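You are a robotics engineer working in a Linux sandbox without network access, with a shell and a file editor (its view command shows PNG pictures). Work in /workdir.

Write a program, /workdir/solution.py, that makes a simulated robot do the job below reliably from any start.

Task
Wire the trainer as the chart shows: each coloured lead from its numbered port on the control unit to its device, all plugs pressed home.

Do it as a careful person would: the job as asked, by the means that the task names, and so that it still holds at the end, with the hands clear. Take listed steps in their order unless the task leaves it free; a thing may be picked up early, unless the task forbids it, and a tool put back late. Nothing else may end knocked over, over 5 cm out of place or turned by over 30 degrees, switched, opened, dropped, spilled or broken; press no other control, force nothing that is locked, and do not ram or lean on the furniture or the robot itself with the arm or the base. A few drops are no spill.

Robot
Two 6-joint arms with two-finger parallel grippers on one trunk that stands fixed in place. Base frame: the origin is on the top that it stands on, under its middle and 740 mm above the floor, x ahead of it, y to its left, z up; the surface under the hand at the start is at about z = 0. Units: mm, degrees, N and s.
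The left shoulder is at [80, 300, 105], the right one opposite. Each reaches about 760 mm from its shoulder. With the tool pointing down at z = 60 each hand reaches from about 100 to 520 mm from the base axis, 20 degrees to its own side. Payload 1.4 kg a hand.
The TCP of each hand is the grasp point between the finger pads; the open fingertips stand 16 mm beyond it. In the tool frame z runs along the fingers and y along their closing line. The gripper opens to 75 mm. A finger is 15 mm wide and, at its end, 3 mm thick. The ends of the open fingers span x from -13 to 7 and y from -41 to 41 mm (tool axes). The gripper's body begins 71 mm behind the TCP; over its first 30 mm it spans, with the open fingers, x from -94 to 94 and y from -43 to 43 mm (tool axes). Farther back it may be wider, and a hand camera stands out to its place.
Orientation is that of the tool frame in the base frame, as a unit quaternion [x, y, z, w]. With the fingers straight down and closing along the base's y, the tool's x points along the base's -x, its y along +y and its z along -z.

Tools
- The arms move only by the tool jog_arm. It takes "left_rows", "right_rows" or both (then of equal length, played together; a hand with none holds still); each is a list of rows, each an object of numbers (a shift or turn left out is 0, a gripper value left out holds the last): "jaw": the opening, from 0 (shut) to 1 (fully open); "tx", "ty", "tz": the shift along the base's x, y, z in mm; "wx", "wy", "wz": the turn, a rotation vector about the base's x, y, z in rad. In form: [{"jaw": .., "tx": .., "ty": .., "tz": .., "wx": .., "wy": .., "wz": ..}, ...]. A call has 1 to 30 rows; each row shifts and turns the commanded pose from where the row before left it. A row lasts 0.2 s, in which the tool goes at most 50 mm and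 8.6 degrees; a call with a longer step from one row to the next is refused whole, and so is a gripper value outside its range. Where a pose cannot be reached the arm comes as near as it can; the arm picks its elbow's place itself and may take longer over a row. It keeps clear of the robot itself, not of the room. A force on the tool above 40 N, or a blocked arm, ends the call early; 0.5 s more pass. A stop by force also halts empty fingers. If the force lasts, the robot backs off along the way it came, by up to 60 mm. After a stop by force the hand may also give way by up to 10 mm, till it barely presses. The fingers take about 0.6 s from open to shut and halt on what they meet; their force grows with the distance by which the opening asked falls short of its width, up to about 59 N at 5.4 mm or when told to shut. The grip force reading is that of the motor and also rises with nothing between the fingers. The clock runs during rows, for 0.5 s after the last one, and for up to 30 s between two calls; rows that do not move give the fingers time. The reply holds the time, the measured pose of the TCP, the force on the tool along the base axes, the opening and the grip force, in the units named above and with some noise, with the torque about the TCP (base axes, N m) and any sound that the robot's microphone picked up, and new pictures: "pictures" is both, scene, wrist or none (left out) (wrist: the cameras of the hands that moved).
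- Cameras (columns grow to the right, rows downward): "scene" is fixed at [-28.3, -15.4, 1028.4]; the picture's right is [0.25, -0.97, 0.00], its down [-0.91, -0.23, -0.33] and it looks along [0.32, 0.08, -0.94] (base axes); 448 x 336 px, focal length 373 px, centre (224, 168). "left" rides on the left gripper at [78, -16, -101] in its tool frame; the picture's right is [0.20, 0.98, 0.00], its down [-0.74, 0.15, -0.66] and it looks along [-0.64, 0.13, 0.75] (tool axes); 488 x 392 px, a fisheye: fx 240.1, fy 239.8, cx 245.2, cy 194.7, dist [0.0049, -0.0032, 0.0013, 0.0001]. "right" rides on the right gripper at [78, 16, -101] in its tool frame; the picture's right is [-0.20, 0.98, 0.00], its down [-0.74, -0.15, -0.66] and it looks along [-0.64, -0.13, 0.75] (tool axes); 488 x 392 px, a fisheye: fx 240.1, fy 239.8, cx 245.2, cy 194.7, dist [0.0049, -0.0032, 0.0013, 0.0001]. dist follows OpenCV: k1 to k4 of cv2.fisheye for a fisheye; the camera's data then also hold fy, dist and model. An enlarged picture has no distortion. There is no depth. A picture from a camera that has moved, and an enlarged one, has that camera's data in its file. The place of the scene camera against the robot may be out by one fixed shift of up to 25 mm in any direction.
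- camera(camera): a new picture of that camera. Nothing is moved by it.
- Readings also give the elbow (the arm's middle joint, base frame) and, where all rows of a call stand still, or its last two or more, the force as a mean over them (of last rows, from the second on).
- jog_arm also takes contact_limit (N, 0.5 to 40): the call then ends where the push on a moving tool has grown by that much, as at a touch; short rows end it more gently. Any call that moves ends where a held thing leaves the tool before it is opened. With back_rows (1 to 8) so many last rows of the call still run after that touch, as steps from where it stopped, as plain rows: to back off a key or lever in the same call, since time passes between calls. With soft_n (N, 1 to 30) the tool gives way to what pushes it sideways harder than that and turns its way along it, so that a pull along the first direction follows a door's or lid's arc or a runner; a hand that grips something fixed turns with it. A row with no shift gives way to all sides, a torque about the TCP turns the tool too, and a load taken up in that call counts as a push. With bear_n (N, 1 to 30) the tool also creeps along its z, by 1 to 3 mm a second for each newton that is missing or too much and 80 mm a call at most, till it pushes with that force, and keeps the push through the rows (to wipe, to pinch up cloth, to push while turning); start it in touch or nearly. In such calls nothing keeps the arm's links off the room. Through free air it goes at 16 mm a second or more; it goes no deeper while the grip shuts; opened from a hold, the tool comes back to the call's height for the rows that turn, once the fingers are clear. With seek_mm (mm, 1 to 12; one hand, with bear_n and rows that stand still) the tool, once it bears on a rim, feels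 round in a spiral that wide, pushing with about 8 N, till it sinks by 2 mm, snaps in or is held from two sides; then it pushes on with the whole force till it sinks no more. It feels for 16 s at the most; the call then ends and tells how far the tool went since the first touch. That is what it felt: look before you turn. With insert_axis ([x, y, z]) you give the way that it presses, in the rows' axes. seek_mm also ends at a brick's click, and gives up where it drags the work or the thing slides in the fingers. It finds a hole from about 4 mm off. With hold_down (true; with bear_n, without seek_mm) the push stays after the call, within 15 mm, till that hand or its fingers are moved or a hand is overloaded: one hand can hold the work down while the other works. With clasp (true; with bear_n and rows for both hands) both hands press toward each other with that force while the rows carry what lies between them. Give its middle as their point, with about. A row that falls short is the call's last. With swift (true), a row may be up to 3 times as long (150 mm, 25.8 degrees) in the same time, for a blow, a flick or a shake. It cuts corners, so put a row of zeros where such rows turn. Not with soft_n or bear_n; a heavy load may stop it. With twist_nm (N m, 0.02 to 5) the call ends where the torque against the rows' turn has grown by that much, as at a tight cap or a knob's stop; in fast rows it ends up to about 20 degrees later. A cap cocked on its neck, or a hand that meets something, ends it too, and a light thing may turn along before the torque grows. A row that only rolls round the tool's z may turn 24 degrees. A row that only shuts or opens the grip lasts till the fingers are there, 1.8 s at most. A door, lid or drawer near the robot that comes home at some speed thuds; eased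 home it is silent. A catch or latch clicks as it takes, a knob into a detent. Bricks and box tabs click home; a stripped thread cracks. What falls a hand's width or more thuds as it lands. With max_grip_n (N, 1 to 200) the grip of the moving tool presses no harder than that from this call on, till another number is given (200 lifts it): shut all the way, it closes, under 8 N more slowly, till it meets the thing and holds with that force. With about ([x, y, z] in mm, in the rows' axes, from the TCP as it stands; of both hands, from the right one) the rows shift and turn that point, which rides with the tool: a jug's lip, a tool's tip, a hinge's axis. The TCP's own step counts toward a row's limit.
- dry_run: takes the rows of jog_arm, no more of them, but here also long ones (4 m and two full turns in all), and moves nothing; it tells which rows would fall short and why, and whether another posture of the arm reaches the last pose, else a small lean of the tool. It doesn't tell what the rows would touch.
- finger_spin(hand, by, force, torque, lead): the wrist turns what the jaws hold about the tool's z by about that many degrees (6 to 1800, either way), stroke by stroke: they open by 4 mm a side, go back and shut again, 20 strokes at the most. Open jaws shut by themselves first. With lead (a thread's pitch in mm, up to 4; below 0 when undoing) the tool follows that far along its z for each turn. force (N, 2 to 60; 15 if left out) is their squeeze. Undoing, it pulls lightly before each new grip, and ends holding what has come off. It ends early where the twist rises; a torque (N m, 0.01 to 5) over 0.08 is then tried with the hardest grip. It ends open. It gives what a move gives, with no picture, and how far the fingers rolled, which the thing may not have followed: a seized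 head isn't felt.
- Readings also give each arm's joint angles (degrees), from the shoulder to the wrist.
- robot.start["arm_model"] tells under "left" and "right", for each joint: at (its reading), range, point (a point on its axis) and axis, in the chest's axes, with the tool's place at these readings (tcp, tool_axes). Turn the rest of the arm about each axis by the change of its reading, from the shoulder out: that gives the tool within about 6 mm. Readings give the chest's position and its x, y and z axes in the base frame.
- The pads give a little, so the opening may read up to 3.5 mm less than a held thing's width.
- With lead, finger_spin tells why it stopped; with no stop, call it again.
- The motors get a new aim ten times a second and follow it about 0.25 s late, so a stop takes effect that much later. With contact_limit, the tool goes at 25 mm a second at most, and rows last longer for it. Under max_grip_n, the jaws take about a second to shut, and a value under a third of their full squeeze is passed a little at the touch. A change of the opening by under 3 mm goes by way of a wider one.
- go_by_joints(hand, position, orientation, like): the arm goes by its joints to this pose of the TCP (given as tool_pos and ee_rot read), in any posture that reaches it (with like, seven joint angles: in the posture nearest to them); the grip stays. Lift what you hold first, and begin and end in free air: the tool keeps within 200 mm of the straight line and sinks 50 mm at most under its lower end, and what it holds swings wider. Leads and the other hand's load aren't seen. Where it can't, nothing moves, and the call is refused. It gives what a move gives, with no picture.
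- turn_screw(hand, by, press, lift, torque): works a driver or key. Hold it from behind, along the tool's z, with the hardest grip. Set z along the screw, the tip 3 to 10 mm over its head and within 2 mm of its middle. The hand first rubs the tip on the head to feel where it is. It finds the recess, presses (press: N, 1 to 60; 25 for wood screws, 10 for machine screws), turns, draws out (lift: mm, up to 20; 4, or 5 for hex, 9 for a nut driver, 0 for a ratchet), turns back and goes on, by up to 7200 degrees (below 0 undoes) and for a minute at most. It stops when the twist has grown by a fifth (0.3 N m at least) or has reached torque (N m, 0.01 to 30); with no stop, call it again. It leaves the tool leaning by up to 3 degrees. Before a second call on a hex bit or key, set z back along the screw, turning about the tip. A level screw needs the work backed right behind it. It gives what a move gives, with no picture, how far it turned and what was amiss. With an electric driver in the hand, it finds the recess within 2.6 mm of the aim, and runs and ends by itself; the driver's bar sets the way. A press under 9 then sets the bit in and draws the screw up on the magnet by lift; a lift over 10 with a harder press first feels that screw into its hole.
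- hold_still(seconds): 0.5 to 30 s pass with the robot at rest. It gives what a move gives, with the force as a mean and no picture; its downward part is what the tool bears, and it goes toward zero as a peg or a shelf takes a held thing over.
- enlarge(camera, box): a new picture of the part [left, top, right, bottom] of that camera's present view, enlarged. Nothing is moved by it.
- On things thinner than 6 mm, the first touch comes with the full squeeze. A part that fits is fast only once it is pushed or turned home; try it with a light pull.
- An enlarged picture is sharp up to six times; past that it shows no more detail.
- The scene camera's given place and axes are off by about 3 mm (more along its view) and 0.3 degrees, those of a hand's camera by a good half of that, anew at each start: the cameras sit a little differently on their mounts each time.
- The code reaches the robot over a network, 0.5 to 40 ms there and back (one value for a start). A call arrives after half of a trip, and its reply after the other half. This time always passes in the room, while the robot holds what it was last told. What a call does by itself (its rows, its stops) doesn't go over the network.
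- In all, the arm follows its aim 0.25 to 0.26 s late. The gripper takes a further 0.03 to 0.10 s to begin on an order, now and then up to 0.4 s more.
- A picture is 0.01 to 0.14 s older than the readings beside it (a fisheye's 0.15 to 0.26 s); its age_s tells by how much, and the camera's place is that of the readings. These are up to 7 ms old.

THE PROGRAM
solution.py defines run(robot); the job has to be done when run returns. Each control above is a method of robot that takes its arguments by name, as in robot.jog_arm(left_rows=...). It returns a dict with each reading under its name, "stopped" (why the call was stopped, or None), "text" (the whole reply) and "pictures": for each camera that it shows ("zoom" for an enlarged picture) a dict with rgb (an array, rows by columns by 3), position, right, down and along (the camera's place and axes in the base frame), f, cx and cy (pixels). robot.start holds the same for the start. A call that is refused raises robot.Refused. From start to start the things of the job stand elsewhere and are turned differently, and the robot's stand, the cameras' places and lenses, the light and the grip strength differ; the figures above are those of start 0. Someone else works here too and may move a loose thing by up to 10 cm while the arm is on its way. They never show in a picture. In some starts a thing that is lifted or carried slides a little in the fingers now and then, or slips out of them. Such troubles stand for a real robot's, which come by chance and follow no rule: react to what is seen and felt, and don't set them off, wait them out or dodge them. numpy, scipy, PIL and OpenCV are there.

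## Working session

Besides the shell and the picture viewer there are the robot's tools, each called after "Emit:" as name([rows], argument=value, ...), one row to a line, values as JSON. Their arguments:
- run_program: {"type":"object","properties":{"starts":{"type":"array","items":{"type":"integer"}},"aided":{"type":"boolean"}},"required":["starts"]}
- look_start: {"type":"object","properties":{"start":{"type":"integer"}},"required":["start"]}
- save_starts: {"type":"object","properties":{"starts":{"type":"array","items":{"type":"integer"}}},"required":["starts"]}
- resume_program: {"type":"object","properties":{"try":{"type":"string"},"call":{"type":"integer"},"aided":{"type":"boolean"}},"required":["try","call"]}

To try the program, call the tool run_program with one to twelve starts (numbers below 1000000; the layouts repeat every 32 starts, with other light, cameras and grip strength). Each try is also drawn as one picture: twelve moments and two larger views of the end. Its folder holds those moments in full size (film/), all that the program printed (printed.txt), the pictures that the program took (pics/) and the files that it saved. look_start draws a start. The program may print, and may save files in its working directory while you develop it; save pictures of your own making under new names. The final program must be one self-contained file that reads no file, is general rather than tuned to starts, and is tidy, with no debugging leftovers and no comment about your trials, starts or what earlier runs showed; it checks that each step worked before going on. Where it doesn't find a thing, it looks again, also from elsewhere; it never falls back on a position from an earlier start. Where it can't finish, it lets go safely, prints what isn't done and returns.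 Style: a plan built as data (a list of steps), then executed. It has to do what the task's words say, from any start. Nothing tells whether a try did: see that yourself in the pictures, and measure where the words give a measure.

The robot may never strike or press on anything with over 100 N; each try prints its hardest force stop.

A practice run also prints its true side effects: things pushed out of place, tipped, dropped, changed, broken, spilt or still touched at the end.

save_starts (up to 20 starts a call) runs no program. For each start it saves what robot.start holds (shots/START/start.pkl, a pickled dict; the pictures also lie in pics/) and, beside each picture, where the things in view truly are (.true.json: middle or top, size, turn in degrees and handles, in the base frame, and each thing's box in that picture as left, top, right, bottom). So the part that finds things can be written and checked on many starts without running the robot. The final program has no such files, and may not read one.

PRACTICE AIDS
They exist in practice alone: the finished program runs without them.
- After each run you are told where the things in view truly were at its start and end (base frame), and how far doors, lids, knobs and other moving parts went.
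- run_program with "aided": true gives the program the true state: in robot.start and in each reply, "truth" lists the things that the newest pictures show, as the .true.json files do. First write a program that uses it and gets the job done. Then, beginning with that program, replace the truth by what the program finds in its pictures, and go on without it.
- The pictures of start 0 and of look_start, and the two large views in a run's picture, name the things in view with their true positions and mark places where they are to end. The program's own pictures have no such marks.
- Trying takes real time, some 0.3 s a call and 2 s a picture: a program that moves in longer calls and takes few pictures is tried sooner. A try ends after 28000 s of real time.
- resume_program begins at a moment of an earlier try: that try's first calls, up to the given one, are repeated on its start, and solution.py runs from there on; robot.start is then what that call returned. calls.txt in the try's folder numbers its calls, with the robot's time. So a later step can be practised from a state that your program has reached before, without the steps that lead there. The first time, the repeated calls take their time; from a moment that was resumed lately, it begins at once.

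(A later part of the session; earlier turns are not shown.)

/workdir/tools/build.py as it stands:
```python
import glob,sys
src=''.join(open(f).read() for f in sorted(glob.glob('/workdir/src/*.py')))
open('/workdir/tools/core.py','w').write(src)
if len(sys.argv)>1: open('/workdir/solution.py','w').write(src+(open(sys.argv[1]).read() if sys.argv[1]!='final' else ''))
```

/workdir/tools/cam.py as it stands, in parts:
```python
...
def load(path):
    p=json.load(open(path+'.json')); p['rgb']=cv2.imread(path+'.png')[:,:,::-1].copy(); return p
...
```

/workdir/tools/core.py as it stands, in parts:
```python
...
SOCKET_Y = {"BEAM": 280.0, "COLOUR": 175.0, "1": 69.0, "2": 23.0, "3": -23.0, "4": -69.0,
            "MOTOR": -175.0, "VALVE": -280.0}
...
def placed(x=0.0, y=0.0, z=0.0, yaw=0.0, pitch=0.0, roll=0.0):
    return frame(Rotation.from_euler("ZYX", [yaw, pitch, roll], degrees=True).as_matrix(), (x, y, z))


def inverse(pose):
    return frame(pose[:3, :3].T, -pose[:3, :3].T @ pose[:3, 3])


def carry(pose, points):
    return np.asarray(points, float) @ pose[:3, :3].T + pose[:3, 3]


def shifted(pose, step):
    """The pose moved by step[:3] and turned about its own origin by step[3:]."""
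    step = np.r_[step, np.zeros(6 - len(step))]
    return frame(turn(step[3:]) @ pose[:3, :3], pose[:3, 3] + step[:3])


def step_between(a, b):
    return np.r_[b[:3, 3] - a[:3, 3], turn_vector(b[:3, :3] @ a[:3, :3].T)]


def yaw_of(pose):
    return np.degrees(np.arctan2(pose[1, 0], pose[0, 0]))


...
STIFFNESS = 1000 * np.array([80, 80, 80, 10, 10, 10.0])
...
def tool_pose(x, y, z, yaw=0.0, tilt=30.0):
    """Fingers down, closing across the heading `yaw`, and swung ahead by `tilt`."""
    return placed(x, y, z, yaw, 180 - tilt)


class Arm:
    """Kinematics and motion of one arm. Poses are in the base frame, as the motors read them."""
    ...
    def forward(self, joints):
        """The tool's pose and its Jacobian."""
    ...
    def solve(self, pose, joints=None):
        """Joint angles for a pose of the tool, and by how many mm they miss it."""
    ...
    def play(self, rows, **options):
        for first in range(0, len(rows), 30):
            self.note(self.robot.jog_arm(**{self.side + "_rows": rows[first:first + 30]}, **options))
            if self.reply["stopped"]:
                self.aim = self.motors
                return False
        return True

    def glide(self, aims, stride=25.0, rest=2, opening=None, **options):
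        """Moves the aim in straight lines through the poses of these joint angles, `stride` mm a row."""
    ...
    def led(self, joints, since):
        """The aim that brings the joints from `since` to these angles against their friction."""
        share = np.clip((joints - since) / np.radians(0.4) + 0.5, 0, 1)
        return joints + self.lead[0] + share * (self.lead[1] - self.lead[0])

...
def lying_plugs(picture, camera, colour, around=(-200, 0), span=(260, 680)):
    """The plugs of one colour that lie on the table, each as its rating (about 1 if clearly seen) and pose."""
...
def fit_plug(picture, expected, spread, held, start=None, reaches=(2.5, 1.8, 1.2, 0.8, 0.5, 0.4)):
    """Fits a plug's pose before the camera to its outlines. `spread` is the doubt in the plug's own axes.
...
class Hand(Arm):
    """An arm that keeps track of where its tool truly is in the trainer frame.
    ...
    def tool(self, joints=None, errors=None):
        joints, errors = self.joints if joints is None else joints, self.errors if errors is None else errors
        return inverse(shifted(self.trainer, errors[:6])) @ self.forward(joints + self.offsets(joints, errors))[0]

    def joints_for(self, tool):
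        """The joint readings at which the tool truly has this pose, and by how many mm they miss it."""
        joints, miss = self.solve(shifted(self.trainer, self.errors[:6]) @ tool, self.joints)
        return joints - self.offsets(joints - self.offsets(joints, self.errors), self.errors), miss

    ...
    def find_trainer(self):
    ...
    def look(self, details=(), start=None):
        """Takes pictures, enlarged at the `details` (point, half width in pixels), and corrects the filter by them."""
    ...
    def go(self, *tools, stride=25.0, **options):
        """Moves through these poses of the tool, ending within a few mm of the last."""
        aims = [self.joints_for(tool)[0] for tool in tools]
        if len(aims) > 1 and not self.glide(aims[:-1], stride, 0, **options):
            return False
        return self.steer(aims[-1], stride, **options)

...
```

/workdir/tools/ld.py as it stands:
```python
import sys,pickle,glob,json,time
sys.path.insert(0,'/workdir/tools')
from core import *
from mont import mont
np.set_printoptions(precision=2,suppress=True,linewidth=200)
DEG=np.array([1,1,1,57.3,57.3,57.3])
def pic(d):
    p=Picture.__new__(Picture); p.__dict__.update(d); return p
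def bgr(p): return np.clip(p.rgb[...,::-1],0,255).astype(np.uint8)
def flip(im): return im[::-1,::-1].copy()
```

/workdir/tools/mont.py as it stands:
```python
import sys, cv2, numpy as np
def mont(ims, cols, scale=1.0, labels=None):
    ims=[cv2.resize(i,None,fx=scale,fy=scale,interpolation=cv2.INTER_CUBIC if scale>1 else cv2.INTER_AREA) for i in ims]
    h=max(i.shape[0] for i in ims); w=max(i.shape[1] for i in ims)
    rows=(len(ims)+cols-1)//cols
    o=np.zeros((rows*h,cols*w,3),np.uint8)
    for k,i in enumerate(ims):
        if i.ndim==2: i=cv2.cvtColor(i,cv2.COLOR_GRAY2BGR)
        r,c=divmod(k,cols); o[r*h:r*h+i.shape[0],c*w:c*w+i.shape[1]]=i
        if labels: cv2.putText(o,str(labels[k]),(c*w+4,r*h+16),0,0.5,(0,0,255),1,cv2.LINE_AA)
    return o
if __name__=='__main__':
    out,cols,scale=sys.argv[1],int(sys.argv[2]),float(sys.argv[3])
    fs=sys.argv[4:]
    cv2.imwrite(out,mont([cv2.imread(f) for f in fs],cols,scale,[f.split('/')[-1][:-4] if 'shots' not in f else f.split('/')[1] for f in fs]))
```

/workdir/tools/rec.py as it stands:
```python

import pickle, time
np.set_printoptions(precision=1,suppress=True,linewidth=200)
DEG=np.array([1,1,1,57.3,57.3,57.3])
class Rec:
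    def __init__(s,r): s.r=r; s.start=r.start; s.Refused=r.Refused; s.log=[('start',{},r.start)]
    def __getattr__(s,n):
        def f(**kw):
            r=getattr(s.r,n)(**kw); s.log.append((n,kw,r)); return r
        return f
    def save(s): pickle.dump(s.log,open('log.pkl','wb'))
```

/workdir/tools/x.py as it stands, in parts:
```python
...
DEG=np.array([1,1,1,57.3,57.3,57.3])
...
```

View /workdir/view/g.png

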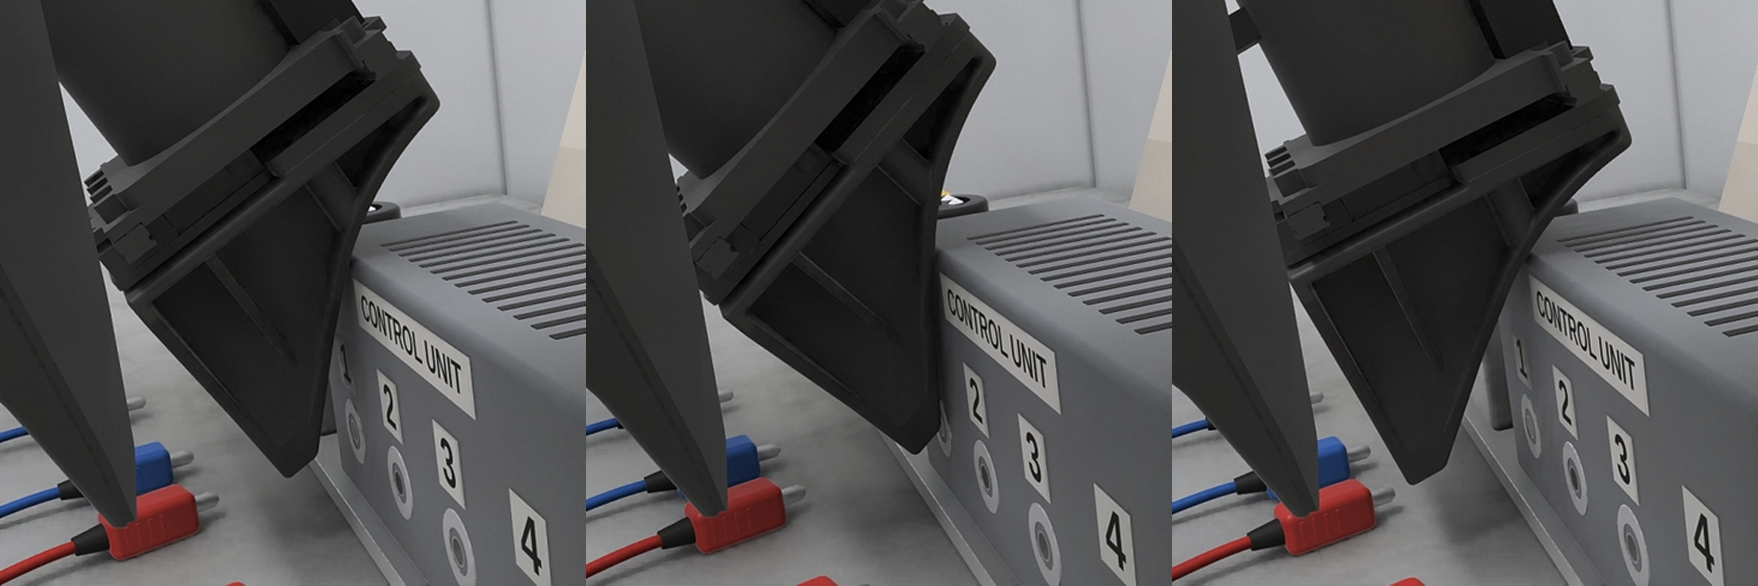

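```bash
cd /workdir
cat > tools/x_common.py <<'E'
np.set_printoptions(precision=2)
def tr(rep,c):
    return [(t['centre'],t['yaw'],t['tilt']) for t in rep.get('truth',[]) if t['name']==c+' plug']
class X:
    def __init__(s,robot,c='red',sock='1',tilt=35,ahead=13):
        s.robot=robot; s.c=c; s.sock=np.array([0,SOCKET_Y[sock],34.])
        a=s.a=Hand(robot,'left'); a.glide([a.solve(tool_pose(270,150,220,0,20))[0]],rest=4,opening=40)
        a.find_trainer()
        T=max([T for r,T in lying_plugs(a.pictures[0],a.tool()@a.mount,c) if r>.7],key=lambda T:T[1,3])
        def refine(T):
            a.look([(T[:3,3],42)]); cam=a.tool()@a.mount
            r,T=max(lying_plugs(a.details[0],cam,c,T[:2,3],(75,75)),key=lambda e:e[0])
            P,sh=fit_plug(a.details[0],inverse(cam)@T,[3,3,1,1,1,6],False); T=cam@P
            return placed(*T[:2,3],7.5,yaw_of(T))
        T=refine(T)
        G=lambda T,z:T@tool_pose(-ahead,0,z-7.5,0,tilt)
        a.go(G(T,55),opening=34); T=refine(T)
        a.go(G(T,19),stride=10); print('down',step_between(G(T,19),a.tool())*DEG,a.force)
        a.play([{'jaw':0.0},{'tx':0.0}])
        held=inverse(a.tool())@T; s.held=placed(held[0,3],0,held[2,3],0,tilt-180)
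        a.go(G(T,60),stride=12); s.see('up')
    def see(s,n=None):
        a=s.a; b=carry(a.tool()@s.held,[25,0,0])
        a.look([((a.tool()@s.held)[:3,3],42)])
        P,sh=fit_plug(a.details[0],inverse(a.mount)@s.held,[3,1.5,3,1.5,6,1.5],True); s.held=a.mount@P
        W=a.tool()@s.held; e=carry(W,[25,0,0])-s.sock
        if n: print(n,'tip',e,'ypr',Rotation.from_matrix(W[:3,:3]).as_euler('ZYX',degrees=True),'held',s.held[:3,3],round(sh,2),a.force)
        return e
    def S(s,gap,o=0): return placed(*(s.sock+[-25-gap,0,0]+o))@inverse(s.held)
    def ff(s,q,F,M=(0,0,0)):
        pose,J=s.a.forward(q); P=pose@s.held; f=P[:3,:3]@np.array(F,float)
        return J.T@np.r_[f,np.cross(carry(P,[25,0,0])-pose[:3,3],f)+P[:3,:3]@np.array(M,float)]/STIFFNESS
E
cat tools/rec.py tools/x_common.py > tools/x.py; cat >> tools/x.py <<'E'
def run(robot):
    x=X(robot); a=x.a; o=np.zeros(3); rng=np.random.default_rng(0)
    a.go(x.S(14),stride=12); x.see('pre')
    for k in range(24):
        a.go(x.S(14,o),stride=12)
        a.go(x.S(2,o),stride=6); e0=x.see()+[2,0,0]
        if k<3: o-=e0*.5
        q=a.joints_for(x.S(-3,o))[0]; base=a.led(q,a.joints)
        a.glide([base],stride=3,rest=1); e1=x.see(); f1=a.force
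        a.glide([base+x.ff(q,[4,0,0])],stride=5,rest=1); e2=x.see()
        print(k,e0-[2,0,0],e1,f1[0],e2,a.force[0])
        if e2[0]>1.5:
            a.glide([a.joints],stride=10); a.glide([a.joints_for(x.S(3))[0]+x.ff(q,[-3,0,0])],stride=5)
            if x.see()[0]>1: print('stuck in',x.see()); break
E
python3 tools/build.py tools/x.py
```

```text
(no output)
```

Emit:
run_program(starts=[0])

```text
start 0: the program ran to its end; ended at 229 s after 354 calls; force stops 0; side effects: wt red lead a is still touched; picture: runs/020_start0/film.png
truly, at the start (base frame, mm): red patch lead middle [268.0, 76.0, 5.0]; red plug middle [379.0, 145.0, 8.0], turned -76.0 degrees; red plug middle [385.0, 65.0, 8.0], turned -76.0 degrees; yellow patch lead middle [293.0, -268.0, 3.0]; yellow plug middle [386.0, -184.0, 8.0], turned -67.0 degrees; yellow plug middle [417.0, -258.0, 8.0], turned -66.0 degrees; blue patch lead middle [253.0, 217.0, 3.0]; blue plug middle [365.0, 271.0, 8.0], turned -83.0 degrees; blue plug middle [376.0, 192.0, 8.0], turned -83.0 degrees; green patch lead middle [265.0, -31.0, 4.0]; green plug middle [384.0, -62.0, 8.0], turned -123.0 degrees; green plug middle [343.0, -131.0, 8.0], turned -126.0 degrees; yellow block middle [405.0, -465.0, 13.0], turned -69.0 degrees; red block middle [305.0, -475.0, 13.0], turned -99.0 degrees; upper arm link middle [392.0, -627.0, 162.0], turned to 0.0 degrees (shut 0.0, open 90.0); arm turret middle [392.0, -627.0, 61.0], turned to -0.0 degrees (shut -30.0, open 90.0)
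truly, at the end (base frame, mm): red patch lead middle [291.0, 75.0, 12.0]; red plug middle [422.0, 114.0, 34.0], turned -90.0 degrees; red plug middle [390.0, 66.0, 8.0], turned -70.0 degrees; yellow patch lead middle [293.0, -268.0, 3.0]; yellow plug middle [386.0, -184.0, 8.0], turned -67.0 degrees; yellow plug middle [417.0, -258.0, 8.0], turned -66.0 degrees; blue patch lead middle [253.0, 217.0, 3.0]; blue plug middle [365.0, 271.0, 8.0], turned -83.0 degrees; blue plug middle [376.0, 192.0, 8.0], turned -83.0 degrees; green patch lead middle [268.0, -26.0, 4.0]; green plug middle [384.0, -62.0, 8.0], turned -125.0 degrees; green plug middle [343.0, -130.0, 8.0], turned -126.0 degrees; yellow block middle [405.0, -465.0, 13.0], turned -69.0 degrees; red block middle [305.0, -475.0, 13.0], turned -99.0 degrees; wiring chart middle [635.0, 16.0, 188.0], turned -91.0 degrees; upper arm link middle [392.0, -627.0, 162.0], turned to 0.0 degrees (shut 0.0, open 90.0)
truly, parts that move: upper arm link turns from 0 (shut) to 90 (open) degrees: 0 at the start, 0 to 0 on the way, 0 at the end; arm turret turns from -30 (shut) to 90 (open) degrees: -0 at the start, -0 to -0 on the way, -0 at the end
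down [-1.29  1.59 -0.99  0.24  0.24 -0.01] [-0.7 -0.3  1. ]
up tip [-43.87  38.36  15.64] ypr [15.3   0.41  0.47] held [-4.7  -0.87 16.01] 0.87 [-0.2  0.3 -0.9]
pre tip [-17.11  -0.06  -1.51] ypr [-0.17  0.83 -0.14] held [-4.67 -0.82 15.99] 0.86 [-1.3  0.8 -1. ]
0 [-4.22 -0.45 -1.12] [ 1.67  0.06 -0.13] -3.6 [ 2.95  0.03 -0.07] -7.0
1 [ 0.27 -2.21  1.46] [ 0.6  -0.03 -0.11] -1.7 [ 2.19 -0.03 -0.08] -5.0
2 [ 1.07 -0.63  1.71] [-0.27  2.28 -2.98] 0.2 [-0.26  2.33 -2.97] -4.7
3 [-4.04  2.94 -0.29] [ 0.56  0.06 -0.04] -2.3 [ 1.81  0.1  -0.02] -4.7
4 [-3.31  1.59 -0.41] [ 0.43  0.07 -0.03] -2.2 [ 2.19  0.12 -0.06] -4.6
5 [-2.51  0.28 -1.1 ] [ 0.57  1.64 -1.6 ] -1.7 [ 2.03  0.04 -0.02] -4.1
6 [-3.16 -0.25  0.21] [ 1.16  0.01 -0.06] -3.3 [ 2.44 -0.03 -0.04] -4.2
7 [-0.4  -0.78 -0.36] [ 0.88  0.03 -0.06] -2.1 [ 1.96  0.03 -0.07] -3.4
8 [-0.79 -0.95 -0.63] [ 0.91  0.07 -0.14] -2.1 [ 1.72  0.03 -0.07] -4.3
9 [-2.48 -0.02 -2.14] [ 1.79  0.15 -0.11] -2.5 [ 2.11  0.08 -0.02] -3.1
10 [-2.8  -0.1  -1.03] [ 1.19  0.02 -0.13] -2.4 [ 2.71 -0.   -0.1 ] -5.8
11 [-1.16 -1.54  0.12] [ 0.91  0.04 -0.15] -1.6 [ 2.18  0.   -0.1 ] -5.2
12 [-1.59 -0.57 -0.79] [ 0.78 -0.02 -0.15] -2.8 [ 2.03  0.02 -0.05] -5.1
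13 [-2.98 -0.34 -1.09] [ 0.66  0.01 -0.09] -2.4 [ 1.84 -0.01 -0.06] -4.5
14 [-3.6  -2.07 -0.18] [ 1.09 -0.03 -0.05] -3.7 [ 2.34  0.05 -0.02] -5.3
stuck in [ 1.48  0.   -0.15]
```

```bash
cd /workdir
cat tools/rec.py tools/x_common.py > tools/x.py; cat >> tools/x.py <<'E'
def run(robot):
    x=X(robot); a=x.a; o=np.zeros(3); rng=np.random.default_rng(0)
    a.go(x.S(14),stride=12); x.see('pre')
    a.go(x.S(2,o),stride=6); e0=x.see('near')
    q=a.joints_for(x.S(-3,o))[0]; base=a.led(q,a.joints)
    a.glide([base],stride=3,rest=1); e=x.see('touch')
    seen=set(l.split(':')[0] for l in a.reply['text'].split('\n'))
    for F in (3,5,7,9,11,13,15,15.5):
        q=a.joints_for(x.S(-e[0]-1.5))[0]; base=a.led(q,q)
        ok=a.glide([base+x.ff(q,[F,0,0])],stride=8,rest=3); txt=[l for l in a.reply['text'].split('\n') if l.split(':')[0] not in seen]
        print('F',F,a.force,a.reply['left_moment'],'err',np.degrees(a.aim-a.motors)[3],txt,tr(a.reply,'red')); e=x.see('  push')
        if not ok: break
    a.glide([a.joints],stride=10); x.see('relax')
    for F in (-3,-5):
        q=a.joints_for(x.S(-e[0]))[0]; a.glide([q+x.ff(q,[F,0,0])],stride=8,rest=2); x.see('pull')
    a.glide([a.joints],stride=10); 
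    a.play([{'jaw':0.4},{'tx':0.0}]); a.go(shifted(a.tool(),[-10,0,40]))
    a.go(tool_pose(-60,20,90,50,20)); a.look([([-8,69,34],42)])
E
python3 tools/build.py tools/x.py
```

```text
(no output)
```

Emit:
run_program(starts=[0], aided=true)

```text
start 0: the program ran to its end; ended at 62 s after 93 calls; force stops 0; side effects: none; picture: runs/021_start0/film.png
truly, at the start (base frame, mm): red patch lead middle [268.0, 76.0, 5.0]; red plug middle [379.0, 145.0, 8.0], turned -76.0 degrees; red plug middle [385.0, 65.0, 8.0], turned -76.0 degrees; yellow patch lead middle [293.0, -268.0, 3.0]; yellow plug middle [386.0, -184.0, 8.0], turned -67.0 degrees; yellow plug middle [417.0, -258.0, 8.0], turned -66.0 degrees; blue patch lead middle [253.0, 217.0, 3.0]; blue plug middle [365.0, 271.0, 8.0], turned -83.0 degrees; blue plug middle [376.0, 192.0, 8.0], turned -83.0 degrees; green patch lead middle [265.0, -31.0, 4.0]; green plug middle [384.0, -62.0, 8.0], turned -123.0 degrees; green plug middle [343.0, -131.0, 8.0], turned -126.0 degrees; yellow block middle [405.0, -465.0, 13.0], turned -69.0 degrees; red block middle [305.0, -475.0, 13.0], turned -99.0 degrees; upper arm link middle [392.0, -627.0, 162.0], turned to 0.0 degrees (shut 0.0, open 90.0); arm turret middle [392.0, -627.0, 61.0], turned to -0.0 degrees (shut -30.0, open 90.0)
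truly, at the end (base frame, mm): red patch lead middle [293.0, 75.0, 13.0]; red plug middle [425.0, 114.0, 34.0], turned -90.0 degrees; red plug middle [389.0, 66.0, 8.0], turned -71.0 degrees; yellow patch lead middle [293.0, -268.0, 3.0]; yellow plug middle [386.0, -184.0, 8.0], turned -67.0 degrees; yellow plug middle [417.0, -258.0, 8.0], turned -66.0 degrees; blue patch lead middle [253.0, 217.0, 3.0]; blue plug middle [365.0, 271.0, 8.0], turned -83.0 degrees; blue plug middle [376.0, 192.0, 8.0], turned -83.0 degrees; green patch lead middle [268.0, -27.0, 4.0]; green plug middle [384.0, -62.0, 8.0], turned -123.0 degrees; green plug middle [343.0, -131.0, 8.0], turned -126.0 degrees; yellow block middle [405.0, -465.0, 13.0], turned -69.0 degrees; red block middle [305.0, -475.0, 13.0], turned -99.0 degrees; wiring chart middle [635.0, 16.0, 188.0], turned -91.0 degrees; upper arm link middle [392.0, -627.0, 162.0], turned to 0.0 degrees (shut 0.0, open 90.0)
truly, parts that move: upper arm link turns from 0 (shut) to 90 (open) degrees: 0 at the start, 0 to 0 on the way, 0 at the end; arm turret turns from -30 (shut) to 90 (open) degrees: -0 at the start, -0 to -0 on the way, -0 at the end
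0.2  -0.59 -0.13  0.33 -0.11] [ 0.2 -1.1  1.1]
up tip [-43.24  36.52  15.22] ypr [14.57  0.25  0.36] held [-5.18 -0.88 15.84] 0.89 [ 0.4  0.8 -1.2]
pre tip [-14.02  -2.26  -0.19] ypr [-0.75  0.22 -0.41] held [-5.16 -0.9  15.86] 0.89 [-1.4  0.8 -1. ]
near tip [-1.46 -0.42 -0.01] ypr [-0.14  0.18 -0.07] held [-4.87 -0.94 15.43] 0.89 [-2.   0.9 -0.7]
touch tip [ 1.19 -0.03 -0.05] ypr [-0.04  0.23  0.27] held [-4.9  -0.92 15.49] 0.89 [-4.5  2.  -0.6]
F 3 [-2.8  0.1 -1. ] [0.02, 0.08, 0.02] err -4.077972596880824 [] [([422.0, 114.0, 34.0], -90.0, 90), ([389.0, 66.0, 8.0], -71.0, 90)]
  push tip [ 1.42 -0.03  0.01] ypr [0.01 0.23 0.27] held [-4.9  -0.93 15.48] 0.87 [-2.3 -0.3 -0.4]
F 5 [-2.5  0.2 -2.4] [0.06, 0.12, 0.01] err -6.1578637914365455 [] [([422.0, 114.0, 34.0], -90.0, 90), ([389.0, 66.0, 8.0], -71.0, 90)]
  push tip [1.77 0.01 0.03] ypr [0.07 0.18 0.27] held [-4.97 -0.9  15.57] 0.89 [-4.1 -0.4 -2.2]
F 7 [-4.  -0.9 -3. ] [0.01, 0.19, 0.03] err -8.21522206050749 [] [([422.0, 114.0, 34.0], -90.0, 90), ([389.0, 66.0, 8.0], -71.0, 90)]
  push tip [ 2.07 -0.04  0.14] ypr [0.08 0.13 0.17] held [-4.81 -0.95 15.39] 0.9 [-5.  -0.7 -3.2]
F 9 [-6.3 -0.6 -2.4] [0.07, 0.18, 0.01] err -10.407831243053229 [] [([423.0, 114.0, 34.0], -90.0, 91), ([389.0, 66.0, 8.0], -71.0, 90)]
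  push tip [ 2.84 -0.04  0.1 ] ypr [0.17 0.05 0.08] held [-4.79 -0.94 15.34] 0.89 [-5.9 -0.5 -5.9]
F 11 [-8.9 -0.6 -4.1] [0.06, 0.28, -0.02] err -12.30512032317276 [] [([424.0, 114.0, 34.0], -90.0, 91), ([389.0, 66.0, 8.0], -71.0, 90)]
  push tip [ 3.81 -0.03  0.08] ypr [ 0.29 -0.09 -0.23] held [-4.73 -0.95 15.28] 0.89 [-8.6 -0.2 -3.1]
F 13 [-9.8  0.3 -3.9] [0.0, 0.31, -0.02] err -14.331459340031586 [] [([425.0, 114.0, 34.0], -90.0, 91), ([389.0, 66.0, 8.0], -71.0, 90)]
  push tip [ 4.37 -0.09  0.08] ypr [ 0.19 -0.21 -0.33] held [-4.76 -0.97 15.34] 0.89 [-9.8  0.2 -3.6]
F 15 [ 1.6 -1.5 -2.5] [-0.02, 0.09, -0.05] err 0.0 ['stops so far: 1', 'stopped in row 5 (left hand): the arm was blocked; the commanded pose is now the measured one'] [([425.0, 114.0, 34.0], -90.0, 91), ([389.0, 66.0, 8.0], -71.0, 90)]
  push tip [ 4.75 -0.01  0.03] ypr [ 0.37 -0.07 -0.39] held [-4.73 -0.94 15.3 ] 0.9 [-0.2 -1.5  0.1]
relax tip [ 4.93 -0.02 -0.01] ypr [ 0.28 -0.09 -0.32] held [-4.81 -0.93 15.43] 0.89 [-1.3 -0.6  0. ]
pull tip [ 4.85  0.04 -0.  ] ypr [ 0.35 -0.08 -0.48] held [-4.77 -0.92 15.36] 0.89 [ 2.4 -1.5 -0.3]
pull tip [ 4.88  0.08 -0.01] ypr [ 0.22 -0.08 -0.27] held [-4.82 -0.91 15.44] 0.9 [ 3.  -1.3 -0.9]
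```

```bash
cd /workdir
cat tools/rec.py tools/x_common.py > tools/x.py; cat >> tools/x.py <<'E'
def run(robot):
    x=X(robot); a=x.a; o=np.zeros(3); rng=np.random.default_rng(0)
    print(np.degrees(a.limits).T)
    a.go(x.S(14),stride=12); x.see('pre')
    a.go(x.S(2,o),stride=6); e0=x.see('near')
    q=a.joints_for(x.S(-3,o))[0]; base=a.led(q,a.joints)
    a.glide([base],stride=3,rest=1); e=x.see('touch')
    seen=set(l.split(':')[0] for l in a.reply['text'].split('\n'))
    def push(F,stride,rest,**kw):
        nonlocal e
        q=a.joints_for(x.S(-e[0]-1))[0]; d=x.ff(q,[F,0,0]); aim=a.led(q+d,q)
        c=step_between(a.forward(q)[0],a.forward(aim)[0])
        ok=a.glide([aim],stride=stride,rest=rest,**kw); txt=[l[:120] for l in a.reply['text'].split('\n') if l.split(':')[0] not in seen]
        print('F',F,rest,np.degrees(aim-q),c*DEG,a.force,a.reply['left_moment'],txt); e=x.see('  push')
        return ok
    for F in (4,8,12,14,16,18,20,23):
        if not push(F,45,0): break
    a.glide([a.joints],stride=20)
    push(22,45,0)
    a.glide([a.joints],stride=20)
    ax=(a.forward(a.joints)[0]@x.held)[:3,0]
    push(20,10,3,bear_n=20,insert_axis=ax.tolist())
E
python3 tools/build.py tools/x.py
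```

```text
(no output)
```

Emit:
run_program(starts=[0])

```text
start 0: the program crashed; ended at 29 s after 37 calls; force stops 0; side effects: wt red lead a is still touched; picture: runs/022_start0/film.png
truly, at the start (base frame, mm): red patch lead middle [268.0, 76.0, 5.0]; red plug middle [379.0, 145.0, 8.0], turned -76.0 degrees; red plug middle [385.0, 65.0, 8.0], turned -76.0 degrees; yellow patch lead middle [293.0, -268.0, 3.0]; yellow plug middle [386.0, -184.0, 8.0], turned -67.0 degrees; yellow plug middle [417.0, -258.0, 8.0], turned -66.0 degrees; blue patch lead middle [253.0, 217.0, 3.0]; blue plug middle [365.0, 271.0, 8.0], turned -83.0 degrees; blue plug middle [376.0, 192.0, 8.0], turned -83.0 degrees; green patch lead middle [265.0, -31.0, 4.0]; green plug middle [384.0, -62.0, 8.0], turned -123.0 degrees; green plug middle [343.0, -131.0, 8.0], turned -126.0 degrees; yellow block middle [405.0, -465.0, 13.0], turned -69.0 degrees; red block middle [305.0, -475.0, 13.0], turned -99.0 degrees; upper arm link middle [392.0, -627.0, 162.0], turned to 0.0 degrees (shut 0.0, open 90.0); arm turret middle [392.0, -627.0, 61.0], turned to -0.0 degrees (shut -30.0, open 90.0)
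truly, at the end (base frame, mm): red patch lead middle [290.0, 75.0, 13.0]; red plug middle [421.0, 114.0, 34.0], turned -91.0 degrees; red plug middle [389.0, 66.0, 8.0], turned -71.0 degrees; yellow patch lead middle [293.0, -268.0, 3.0]; yellow plug middle [386.0, -184.0, 8.0], turned -67.0 degrees; yellow plug middle [417.0, -258.0, 8.0], turned -66.0 degrees; blue patch lead middle [253.0, 217.0, 3.0]; blue plug middle [365.0, 271.0, 8.0], turned -83.0 degrees; blue plug middle [376.0, 192.0, 8.0], turned -83.0 degrees; green patch lead middle [268.0, -28.0, 4.0]; green plug middle [384.0, -62.0, 8.0], turned -123.0 degrees; green plug middle [343.0, -131.0, 8.0], turned -126.0 degrees; yellow block middle [405.0, -465.0, 13.0], turned -69.0 degrees; red block middle [305.0, -475.0, 13.0], turned -99.0 degrees; wiring chart middle [635.0, 16.0, 188.0], turned -91.0 degrees; upper arm link middle [392.0, -627.0, 162.0], turned to 0.0 degrees (shut 0.0, open 90.0)
truly, parts that move: upper arm link turns from 0 (shut) to 90 (open) degrees: 0 at the start, 0 to 0 on the way, 0 at the end; arm turret turns from -30 (shut) to 90 (open) degrees: -0 at the start, -0 to -0 on the way, -0 at the end
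down [-1.14  0.91 -0.9  -0.06  0.13  0.14] [-0.9 -0.3  1. ]
up tip [-43.07  37.6   15.65] ypr [14.42  0.69  0.24] held [-4.58 -0.88 15.9 ] 0.86 [-0.2  0.3 -0.9]
[[-148.  -88.    2.  -88.    2. -118.]
 [ 173.  118.  175.   88.  178.  118.]]
pre tip [-15.29  -1.45  -1.5 ] ypr [-0.49  0.48 -0.28] held [-4.61 -0.91 15.98] 0.86 [-1.7  0.8 -0.1]
near tip [-2.6   1.32 -0.9 ] ypr [-0.06  0.19 -0.1 ] held [-4.5  -0.89 15.82] 0.9 [-1.5  1.6 -0.5]
touch tip [ 0.76  0.09 -0.1 ] ypr [-0.22  0.16 -0.08] held [-4.52 -0.88 15.82] 0.87 [-2.4  1.  -0.1]
Traceback (most recent call last):
  File "solution.py", line 681, in run
    if not push(F,45,0): break
           ~~~~^^^^^^^^
  File "solution.py", line 677, in push
    ok=a.glide([aim],stride=stride,rest=rest,**kw); txt=[l[:120] for l in a.reply['text'].split('\n') if l.split(':')[0] not in seen]
  File "solution.py", line 349, in glide
    return self.play(rows, **options)
           ~~~~~~~~~^^^^^^^^^^^^^^^^^
  File "solution.py", line 332, in play
    self.note(self.robot.jog_arm(**{self.side + "_rows": rows[first:first + 30]}, **options))
              ~~~~~~~~~~~~~~~~~~^^^^^^^^^^^^^^^^^^^^^^^^^^^^^^^^^^^^^^^^^^^^^^^^^^^^^^^^^^^^
Refused: row 1 steps farther than a row can; nothing moved
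```

```bash
cd /workdir; sed -i 's/push(F,45,0)/push(F,35,0)/; s/push(22,45,0)/push(22,35,0)/' tools/x.py; python3 tools/build.py tools/x.py; tail -22 tools/x.py
```

```text
def run(robot):
    x=X(robot); a=x.a; o=np.zeros(3); rng=np.random.default_rng(0)
    print(np.degrees(a.limits).T)
    a.go(x.S(14),stride=12); x.see('pre')
    a.go(x.S(2,o),stride=6); e0=x.see('near')
    q=a.joints_for(x.S(-3,o))[0]; base=a.led(q,a.joints)
    a.glide([base],stride=3,rest=1); e=x.see('touch')
    seen=set(l.split(':')[0] for l in a.reply['text'].split('\n'))
    def push(F,stride,rest,**kw):
        nonlocal e
        q=a.joints_for(x.S(-e[0]-1))[0]; d=x.ff(q,[F,0,0]); aim=a.led(q+d,q)
        c=step_between(a.forward(q)[0],a.forward(aim)[0])
        ok=a.glide([aim],stride=stride,rest=rest,**kw); txt=[l[:120] for l in a.reply['text'].split('\n') if l.split(':')[0] not in seen]
        print('F',F,rest,np.degrees(aim-q),c*DEG,a.force,a.reply['left_moment'],txt); e=x.see('  push')
        return ok
    for F in (4,8,12,14,16,18,20,23):
        if not push(F,35,0): break
    a.glide([a.joints],stride=20)
    push(22,35,0)
    a.glide([a.joints],stride=20)
    ax=(a.forward(a.joints)[0]@x.held)[:3,0]
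    push(20,10,3,bear_n=20,insert_axis=ax.tolist())
```

Emit:
run_program(starts=[0])

```text
start 0: the program ran to its end; ended at 48 s after 63 calls; force stops 0; side effects: wt red lead a is still touched; picture: runs/023_start0/film.png
truly, at the start (base frame, mm): red patch lead middle [268.0, 76.0, 5.0]; red plug middle [379.0, 145.0, 8.0], turned -76.0 degrees; red plug middle [385.0, 65.0, 8.0], turned -76.0 degrees; yellow patch lead middle [293.0, -268.0, 3.0]; yellow plug middle [386.0, -184.0, 8.0], turned -67.0 degrees; yellow plug middle [417.0, -258.0, 8.0], turned -66.0 degrees; blue patch lead middle [253.0, 217.0, 3.0]; blue plug middle [365.0, 271.0, 8.0], turned -83.0 degrees; blue plug middle [376.0, 192.0, 8.0], turned -83.0 degrees; green patch lead middle [265.0, -31.0, 4.0]; green plug middle [384.0, -62.0, 8.0], turned -123.0 degrees; green plug middle [343.0, -131.0, 8.0], turned -126.0 degrees; yellow block middle [405.0, -465.0, 13.0], turned -69.0 degrees; red block middle [305.0, -475.0, 13.0], turned -99.0 degrees; upper arm link middle [392.0, -627.0, 162.0], turned to 0.0 degrees (shut 0.0, open 90.0); arm turret middle [392.0, -627.0, 61.0], turned to -0.0 degrees (shut -30.0, open 90.0)
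truly, at the end (base frame, mm): red patch lead middle [296.0, 76.0, 15.0]; red plug middle [429.0, 114.0, 36.0], turned -90.0 degrees; red plug middle [391.0, 66.0, 8.0], turned -69.0 degrees; yellow patch lead middle [293.0, -268.0, 3.0]; yellow plug middle [386.0, -184.0, 8.0], turned -67.0 degrees; yellow plug middle [417.0, -258.0, 8.0], turned -66.0 degrees; blue patch lead middle [253.0, 217.0, 3.0]; blue plug middle [365.0, 271.0, 8.0], turned -83.0 degrees; blue plug middle [376.0, 192.0, 8.0], turned -83.0 degrees; green patch lead middle [269.0, -26.0, 4.0]; green plug middle [385.0, -62.0, 8.0], turned -125.0 degrees; green plug middle [343.0, -131.0, 8.0], turned -126.0 degrees; yellow block middle [405.0, -465.0, 13.0], turned -69.0 degrees; red block middle [305.0, -475.0, 13.0], turned -99.0 degrees; wiring chart middle [635.0, 16.0, 188.0], turned -91.0 degrees; upper arm link middle [392.0, -627.0, 162.0], turned to 0.0 degrees (shut 0.0, open 90.0)
truly, parts that move: upper arm link turns from 0 (shut) to 90 (open) degrees: 0 at the start, 0 to 0 on the way, 0 at the end; arm turret turns from -30 (shut) to 90 (open) degrees: -0 at the start, -0 to -0 on the way, -0 at the end
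down [-3.17  1.69 -2.    0.62  0.42 -0.11] [-2.6 -0.4  4.6]
up tip [-45.34  34.83  16.57] ypr [15.64 -0.36  0.25] held [-5.35 -0.87 15.56] 0.86 [ 1.1  0.1 -0.8]
[[-148.  -88.    2.  -88.    2. -118.]
 [ 173.  118.  175.   88.  178.  118.]]
pre tip [-14.6    0.09  -0.73] ypr [-0.88  0.24 -0.92] held [-5.18 -0.89 15.36] 0.86 [-1.9  0.7 -0.8]
near tip [-2.41  0.68 -0.22] ypr [-0.02  0.43 -0.13] held [-5.14 -0.87 15.32] 0.85 [-1.4  0.7  0. ]
touch tip [-0.21  0.44  0.24] ypr [-0.47  0.42  0.14] held [-5.09 -0.87 15.24] 0.89 [-3.4 -0.1  1.6]
F 4 0 [-1.03 -1.26 -2.11 -5.45  2.48  0.  ] [33.28 -4.37 33.87 -3.2  -8.46  2.56] [-2.1 -1.4 -3.4] [0.01, 0.17, -0.01] []
  push tip [0.1  0.31 0.39] ypr [-0.5   0.38  0.25] held [-5.15 -0.88 15.32] 0.86 [-2.8 -0.3 -3.2]
F 8 0 [ -1.57  -1.47  -2.94 -10.02   4.26   0.05] [ 53.27  -6.15  53.16  -5.15 -13.87   4.4 ] [-4.5 -0.2 -4.9] [0.05, 0.28, -0.03] []
  push tip [0.39 0.46 0.63] ypr [-0.32  0.36  0.05] held [-5.08 -0.88 15.23] 0.86 [-6.3 -0.7 -5.5]
F 12 0 [ -2.09  -1.68  -3.77 -14.59   6.02   0.09] [ 71.74  -6.71  74.1   -7.13 -19.24   6.33] [ 1.1 -1.4 -2. ] [0.03, 0.04, 0.0] ['stops so far: 1', 'stopped in row 1 (left hand): the arm was blocked; the commanded pose is now the measured one']
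  push tip [0.66 0.38 0.33] ypr [-0.35  0.51 -0.05] held [-5.01 -0.92 15.17] 0.85 [ 0.  -1.4 -1.2]
F 22 0 [ -3.43  -2.18  -5.84 -26.    10.49   0.25] [110.73  -2.79 132.09 -12.42 -32.37  11.73] [ 2.1 -2.2 -4.5] [-0.01, 0.17, -0.01] ['heard: snap', 'stops so far: 2', 'stopped in row 5 (left hand): the arm was blocked; the commanded pose is now the measured one']
  push tip [7.53 0.49 0.49] ypr [ 0.58 -0.49 -0.51] held [-5.12 -0.92 15.33] 0.86 [-0.1 -2.  -1.7]
F 20 3 [ -3.15  -2.09  -5.45 -23.9    9.43   0.23] [104.25  -3.24 121.52 -11.23 -30.    10.53] [ 1.8 -1.1 -3.5] [0.0, 0.03, 0.02] ['stops so far: 3', 'stopped in row 19 (left hand): the arm was blocked (hand on something outside); the commanded pose is now the measured o']
  push tip [ 7.88  0.2  -0.08] ypr [ 0.04  5.14 -0.18] held [-5.14 -0.93 15.35] 0.83 [-0.9 -1.7 -0.3]
```

```bash
cd /workdir
cat tools/rec.py tools/x_common.py > tools/x.py; cat >> tools/x.py <<'E'
def run(robot):
    a=Hand(robot,'left'); a.glide([a.solve(tool_pose(270,150,220,0,20))[0]],rest=4,opening=10)
    a.find_trainer()
    T=tool_pose(-17,175,42,0,42); P=inverse(T)@placed(-25,175,34)
    a.go(tool_pose(-45,175,70,0,42)); a.look(); a.go(tool_pose(-30,175,42,0,42)); a.look()
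    def ff(q,F):
        pose,J=a.forward(q); W=pose@P; f=W[:3,0]*F
        return J.T@np.r_[f,np.cross(carry(W,[25,0,0])-pose[:3,3],f)]/STIFFNESS
    def test(name,Fs,stride,rest):
        a.go(tool_pose(-30,175,42,0,42),stride=20); a.go(T,stride=5); q=a.joints.copy(); out=[]
        for F in Fs:
            t=a.reply['time_s']; aim=q+ff(q,F); c=step_between(a.forward(a.motors)[0],a.forward(aim)[0])
            ok=a.glide([aim],stride=stride,rest=rest)
            out.append(f"F{F} d{np.linalg.norm(c[:3]):.0f} t{a.reply['time_s']-t:.1f} "+(f"{a.force[0]},{a.force[2]}" if ok else a.reply['stopped'][11:17]+a.reply['stopped'][30:62]))
            if not ok: break
        print(name,' | '.join(out)); a.glide([q],stride=35)
    test('steps',range(6,30,2),35,2)
    test('steps0',range(6,30,2),35,0)
    for F in (12,16,20,24): test('fast',[F],35,0); test('fast+rest',[F],35,6); test('slow',[F],10,0)
E
python3 tools/build.py tools/x.py
```

```text
(no output)
```

Emit:
run_program(starts=[0])

```text
start 0: the program ran to its end; ended at 119 s after 78 calls; force stops 0; side effects: none; picture: runs/024_start0/film.png
truly, at the start (base frame, mm): red patch lead middle [268.0, 76.0, 5.0]; red plug middle [379.0, 145.0, 8.0], turned -76.0 degrees; red plug middle [385.0, 65.0, 8.0], turned -76.0 degrees; yellow patch lead middle [293.0, -268.0, 3.0]; yellow plug middle [386.0, -184.0, 8.0], turned -67.0 degrees; yellow plug middle [417.0, -258.0, 8.0], turned -66.0 degrees; blue patch lead middle [253.0, 217.0, 3.0]; blue plug middle [365.0, 271.0, 8.0], turned -83.0 degrees; blue plug middle [376.0, 192.0, 8.0], turned -83.0 degrees; green patch lead middle [265.0, -31.0, 4.0]; green plug middle [384.0, -62.0, 8.0], turned -123.0 degrees; green plug middle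 [343.0, -131.0, 8.0], turned -126.0 degrees; yellow block middle [405.0, -465.0, 13.0], turned -69.0 degrees; red block middle [305.0, -475.0, 13.0], turned -99.0 degrees; upper arm link middle [392.0, -627.0, 162.0], turned to 0.0 degrees (shut 0.0, open 90.0); arm turret middle [392.0, -627.0, 61.0], turned to -0.0 degrees (shut -30.0, open 90.0)
truly, at the end (base frame, mm): red patch lead middle [268.0, 76.0, 5.0]; red plug middle [379.0, 145.0, 8.0], turned -76.0 degrees; red plug middle [385.0, 65.0, 8.0], turned -76.0 degrees; yellow patch lead middle [293.0, -268.0, 3.0]; yellow plug middle [386.0, -184.0, 8.0], turned -67.0 degrees; yellow plug middle [417.0, -258.0, 8.0], turned -66.0 degrees; blue patch lead middle [253.0, 217.0, 3.0]; blue plug middle [365.0, 271.0, 8.0], turned -83.0 degrees; blue plug middle [376.0, 192.0, 8.0], turned -83.0 degrees; green patch lead middle [265.0, -31.0, 4.0]; green plug middle [384.0, -62.0, 8.0], turned -123.0 degrees; green plug middle [343.0, -131.0, 8.0], turned -126.0 degrees; yellow block middle [405.0, -465.0, 13.0], turned -69.0 degrees; red block middle [305.0, -475.0, 13.0], turned -99.0 degrees; wiring chart middle [635.0, 16.0, 188.0], turned -91.0 degrees; upper arm link middle [392.0, -627.0, 162.0], turned to 0.0 degrees (shut 0.0, open 90.0)
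truly, parts that move: upper arm link turns from 0 (shut) to 90 (open) degrees: 0 at the start, 0 to 0 on the way, 0 at the end; arm turret turns from -30 (shut) to 90 (open) degrees: -0 at the start, -0 to -0 on the way, -0 at the end
steps F6 d43 t1.3 -5.2,1.5 | F8 d56 t1.1 -7.4,-0.1 | F10 d71 t1.1 -7.5,-0.2 | F12 d85 t1.1 -9.4,0.3 | F14 d99 t1.6 row 3 the arm was blocked (hand on som
steps0 F6 d44 t1.0 -6.3,0.9 | F8 d57 t0.7 -9.0,1.1 | F10 d71 t0.9 -11.8,-0.5 | F12 d85 t0.7 -12.3,-0.3 | F14 d99 t0.7 -15.1,-0.1 | F16 d114 t1.2 row 1 the arm was blocked (hand on som
fast F12 d88 t1.1 -12.5,-0.8
fast+rest F12 d88 t2.3 -10.4,-0.5
slow F12 d87 t2.4 -13.3,-0.5
fast F16 d117 t1.9 row 4 the arm was blocked (hand on som
fast+rest F16 d118 t3.0 row 10 the arm was blocked (hand on so
slow F16 d117 t3.4 row 12 the arm was blocked (hand on so
fast F20 d147 t2.0 row 5 the arm was blocked (hand on som
fast+rest F20 d146 t3.2 row 11 the arm was blocked (hand on so
slow F20 d147 t4.0 row 15 the arm was blocked (hand on so
fast F24 d176 t2.1 row 5 the arm was blocked (hand on som
fast+rest F24 d176 t2.7 row 11 the arm was blocked (hand on so
slow F24 d176 t4.6 row 18 the arm was blocked (hand on so
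```

```bash
cd /workdir
cat > tools/t_r.py <<'E'
from ld import *
class R: start=pickle.load(open('/workdir/shots/0/start.pkl','rb'))
a=Arm(R,'left')
print('insertion, left arm, base y:')
for X in (444,494):
    for y in (400,300,200,100,50,0,-50,-100,-150,-200,-250):
        q,m=a.solve(tool_pose(X-28,y,45,0,35)); pose,J=a.forward(q); d=J.T@np.r_[22,0,0,0,-22*11,0]/STIFFNESS
        print(X,y,np.degrees(q).round(),round(m,1),np.degrees(d).round())
for yaw in (-90,-60,-30,0,30,60,90,120):
    print('yaw',yaw)
    for x in (200,260,320,380,440):
        s=''
        for y in range(500,-320,-25):
            q,m=a.solve(tool_pose(x,y,19,yaw,35)); mg=np.degrees(np.minimum(q-a.limits[:,0],a.limits[:,1]-q)); 
            s+='#' if m<.1 and mg.min()>8 and mg[2]>25 else ('+' if m<.1 else '.')
        print(x,s)
print('    '+''.join('|' if y%100==0 else ' ' for y in range(500,-320,-25)),'500..-300')
E
cd tools; python3 t_r.py
```

```text
insertion, left arm, base y:
444 400 [-19.   5. 123.  19.  79. -15.] 0.0 [  2.  -1.  -5. -28.  -6.   0.]
444 300 [ -0.   1. 127.  17.  90.  -0.] 0.0 [  0.  -1.  -5. -29.   0.   0.]
444 200 [ 19.   5. 123.  19. 101.  15.] 0.0 [ -2.  -1.  -5. -28.   6.   0.]
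444 100 [ 34.  14. 111.  25. 109.  29.] 0.0 [ -3.  -1.  -4. -25.  11.   0.]
444 50 [ 40.  21. 101.  30. 112.  35.] 0.0 [ -4.  -1.  -4. -23.  12.   0.]
444 0 [ 45.  28.  90.  35. 114.  40.] 0.0 [ -5.  -1.  -3. -21.  14.   0.]
444 -50 [ 50.  37.  76.  42. 116.  44.] 0.0 [ -6.  -1.  -3. -20.  15.   0.]
444 -100 [ 53.  48.  57.  52. 117.  48.] 0.0 [ -6.  -1.  -2. -18.  16.   0.]
444 -150 [ 57.  72.  12.  75. 119.  51.] 6.0 [ -7.  -1.  -1. -17.  17.   0.]
444 -200 [ 59.  78.   2.  79. 120.  54.] 46.1 [ -7.  -1.  -1. -16.  18.  -0.]
444 -250 [ 62.  79.   2.  79. 120.  56.] 87.1 [ -8.  -1.  -1. -14.  18.  -0.]
494 400 [-16.  14. 111.  21.  81. -13.] 0.0 [  2.  -1.  -5. -28.  -5.   0.]
494 300 [ -0.  11. 115.  19.  90.  -0.] 0.0 [  0.  -1.  -5. -29.   0.   0.]
494 200 [ 16.  14. 111.  21.  99.  13.] 0.0 [ -2.  -1.  -5. -28.   5.   0.]
494 100 [ 30.  23.  99.  27. 107.  25.] 0.0 [ -3.  -1.  -4. -26.   9.   0.]
494 50 [ 36.  29.  90.  32. 110.  31.] 0.0 [ -4.  -1.  -4. -24.  11.   0.]
494 0 [ 41.  36.  78.  38. 112.  35.] 0.0 [ -5.  -1.  -3. -23.  13.   0.]
494 -50 [ 45.  46.  62.  46. 114.  40.] 0.0 [ -6.  -1.  -3. -21.  14.   0.]
494 -100 [ 49.  60.  35.  60. 116.  43.] 0.0 [ -6.  -1.  -2. -20.  15.   0.]
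494 -150 [ 52.  63.  33.  60. 117.  46.] 27.5 [ -7.  -1.  -2. -18.  16.  -0.]
494 -200 [ 55.  65.  30.  61. 118.  49.] 65.6 [ -7.  -1.  -2. -17.  16.  -0.]
494 -250 [ 58.  67.  28.  62. 119.  52.] 105.7 [ -7.  -1.  -2. -16.  17.  -0.]
yaw -90
200 ........+##++++#################+
260 .......+########################.
320 ......++######################+..
380 .....++######################....
440 ....++#####################......
yaw -60
200 .....+#++++++++++###############.
260 .++#######++++##################.
320 +##############################..
380 ##############################...
440 ############################.....
yaw -30
200 #####+++++++++++###############..
260 ######+++++++++################..
320 ##############################...
380 #############################....
440 ############################.....
yaw 0
200 ###+++++++++++###############....
260 ####+++++++++################....
320 ############################.....
380 ###########################......
440 ##########################.......
yaw 30
200 #+++++++++++##########++++.......
260 ##+++++++++##############+.......
320 #########################+.......
380 ########################+........
440 #######################+.........
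yaw 60
200 ++++++++++#+.....................
260 ###++++#######++.................
320 ################+++..............
380 ###################++............
440 ###################+.............
yaw 90
200 ##++++##+........................
260 #########+.......................
320 #########++......................
380 ##########++.....................
440 ###########++....................
yaw 120
200 #####+...........................
260 ####+............................
320 ####+............................
380 ###++............................
440 ###++............................
    |   |   |   |   |   |   |   |   | 500..-300
```

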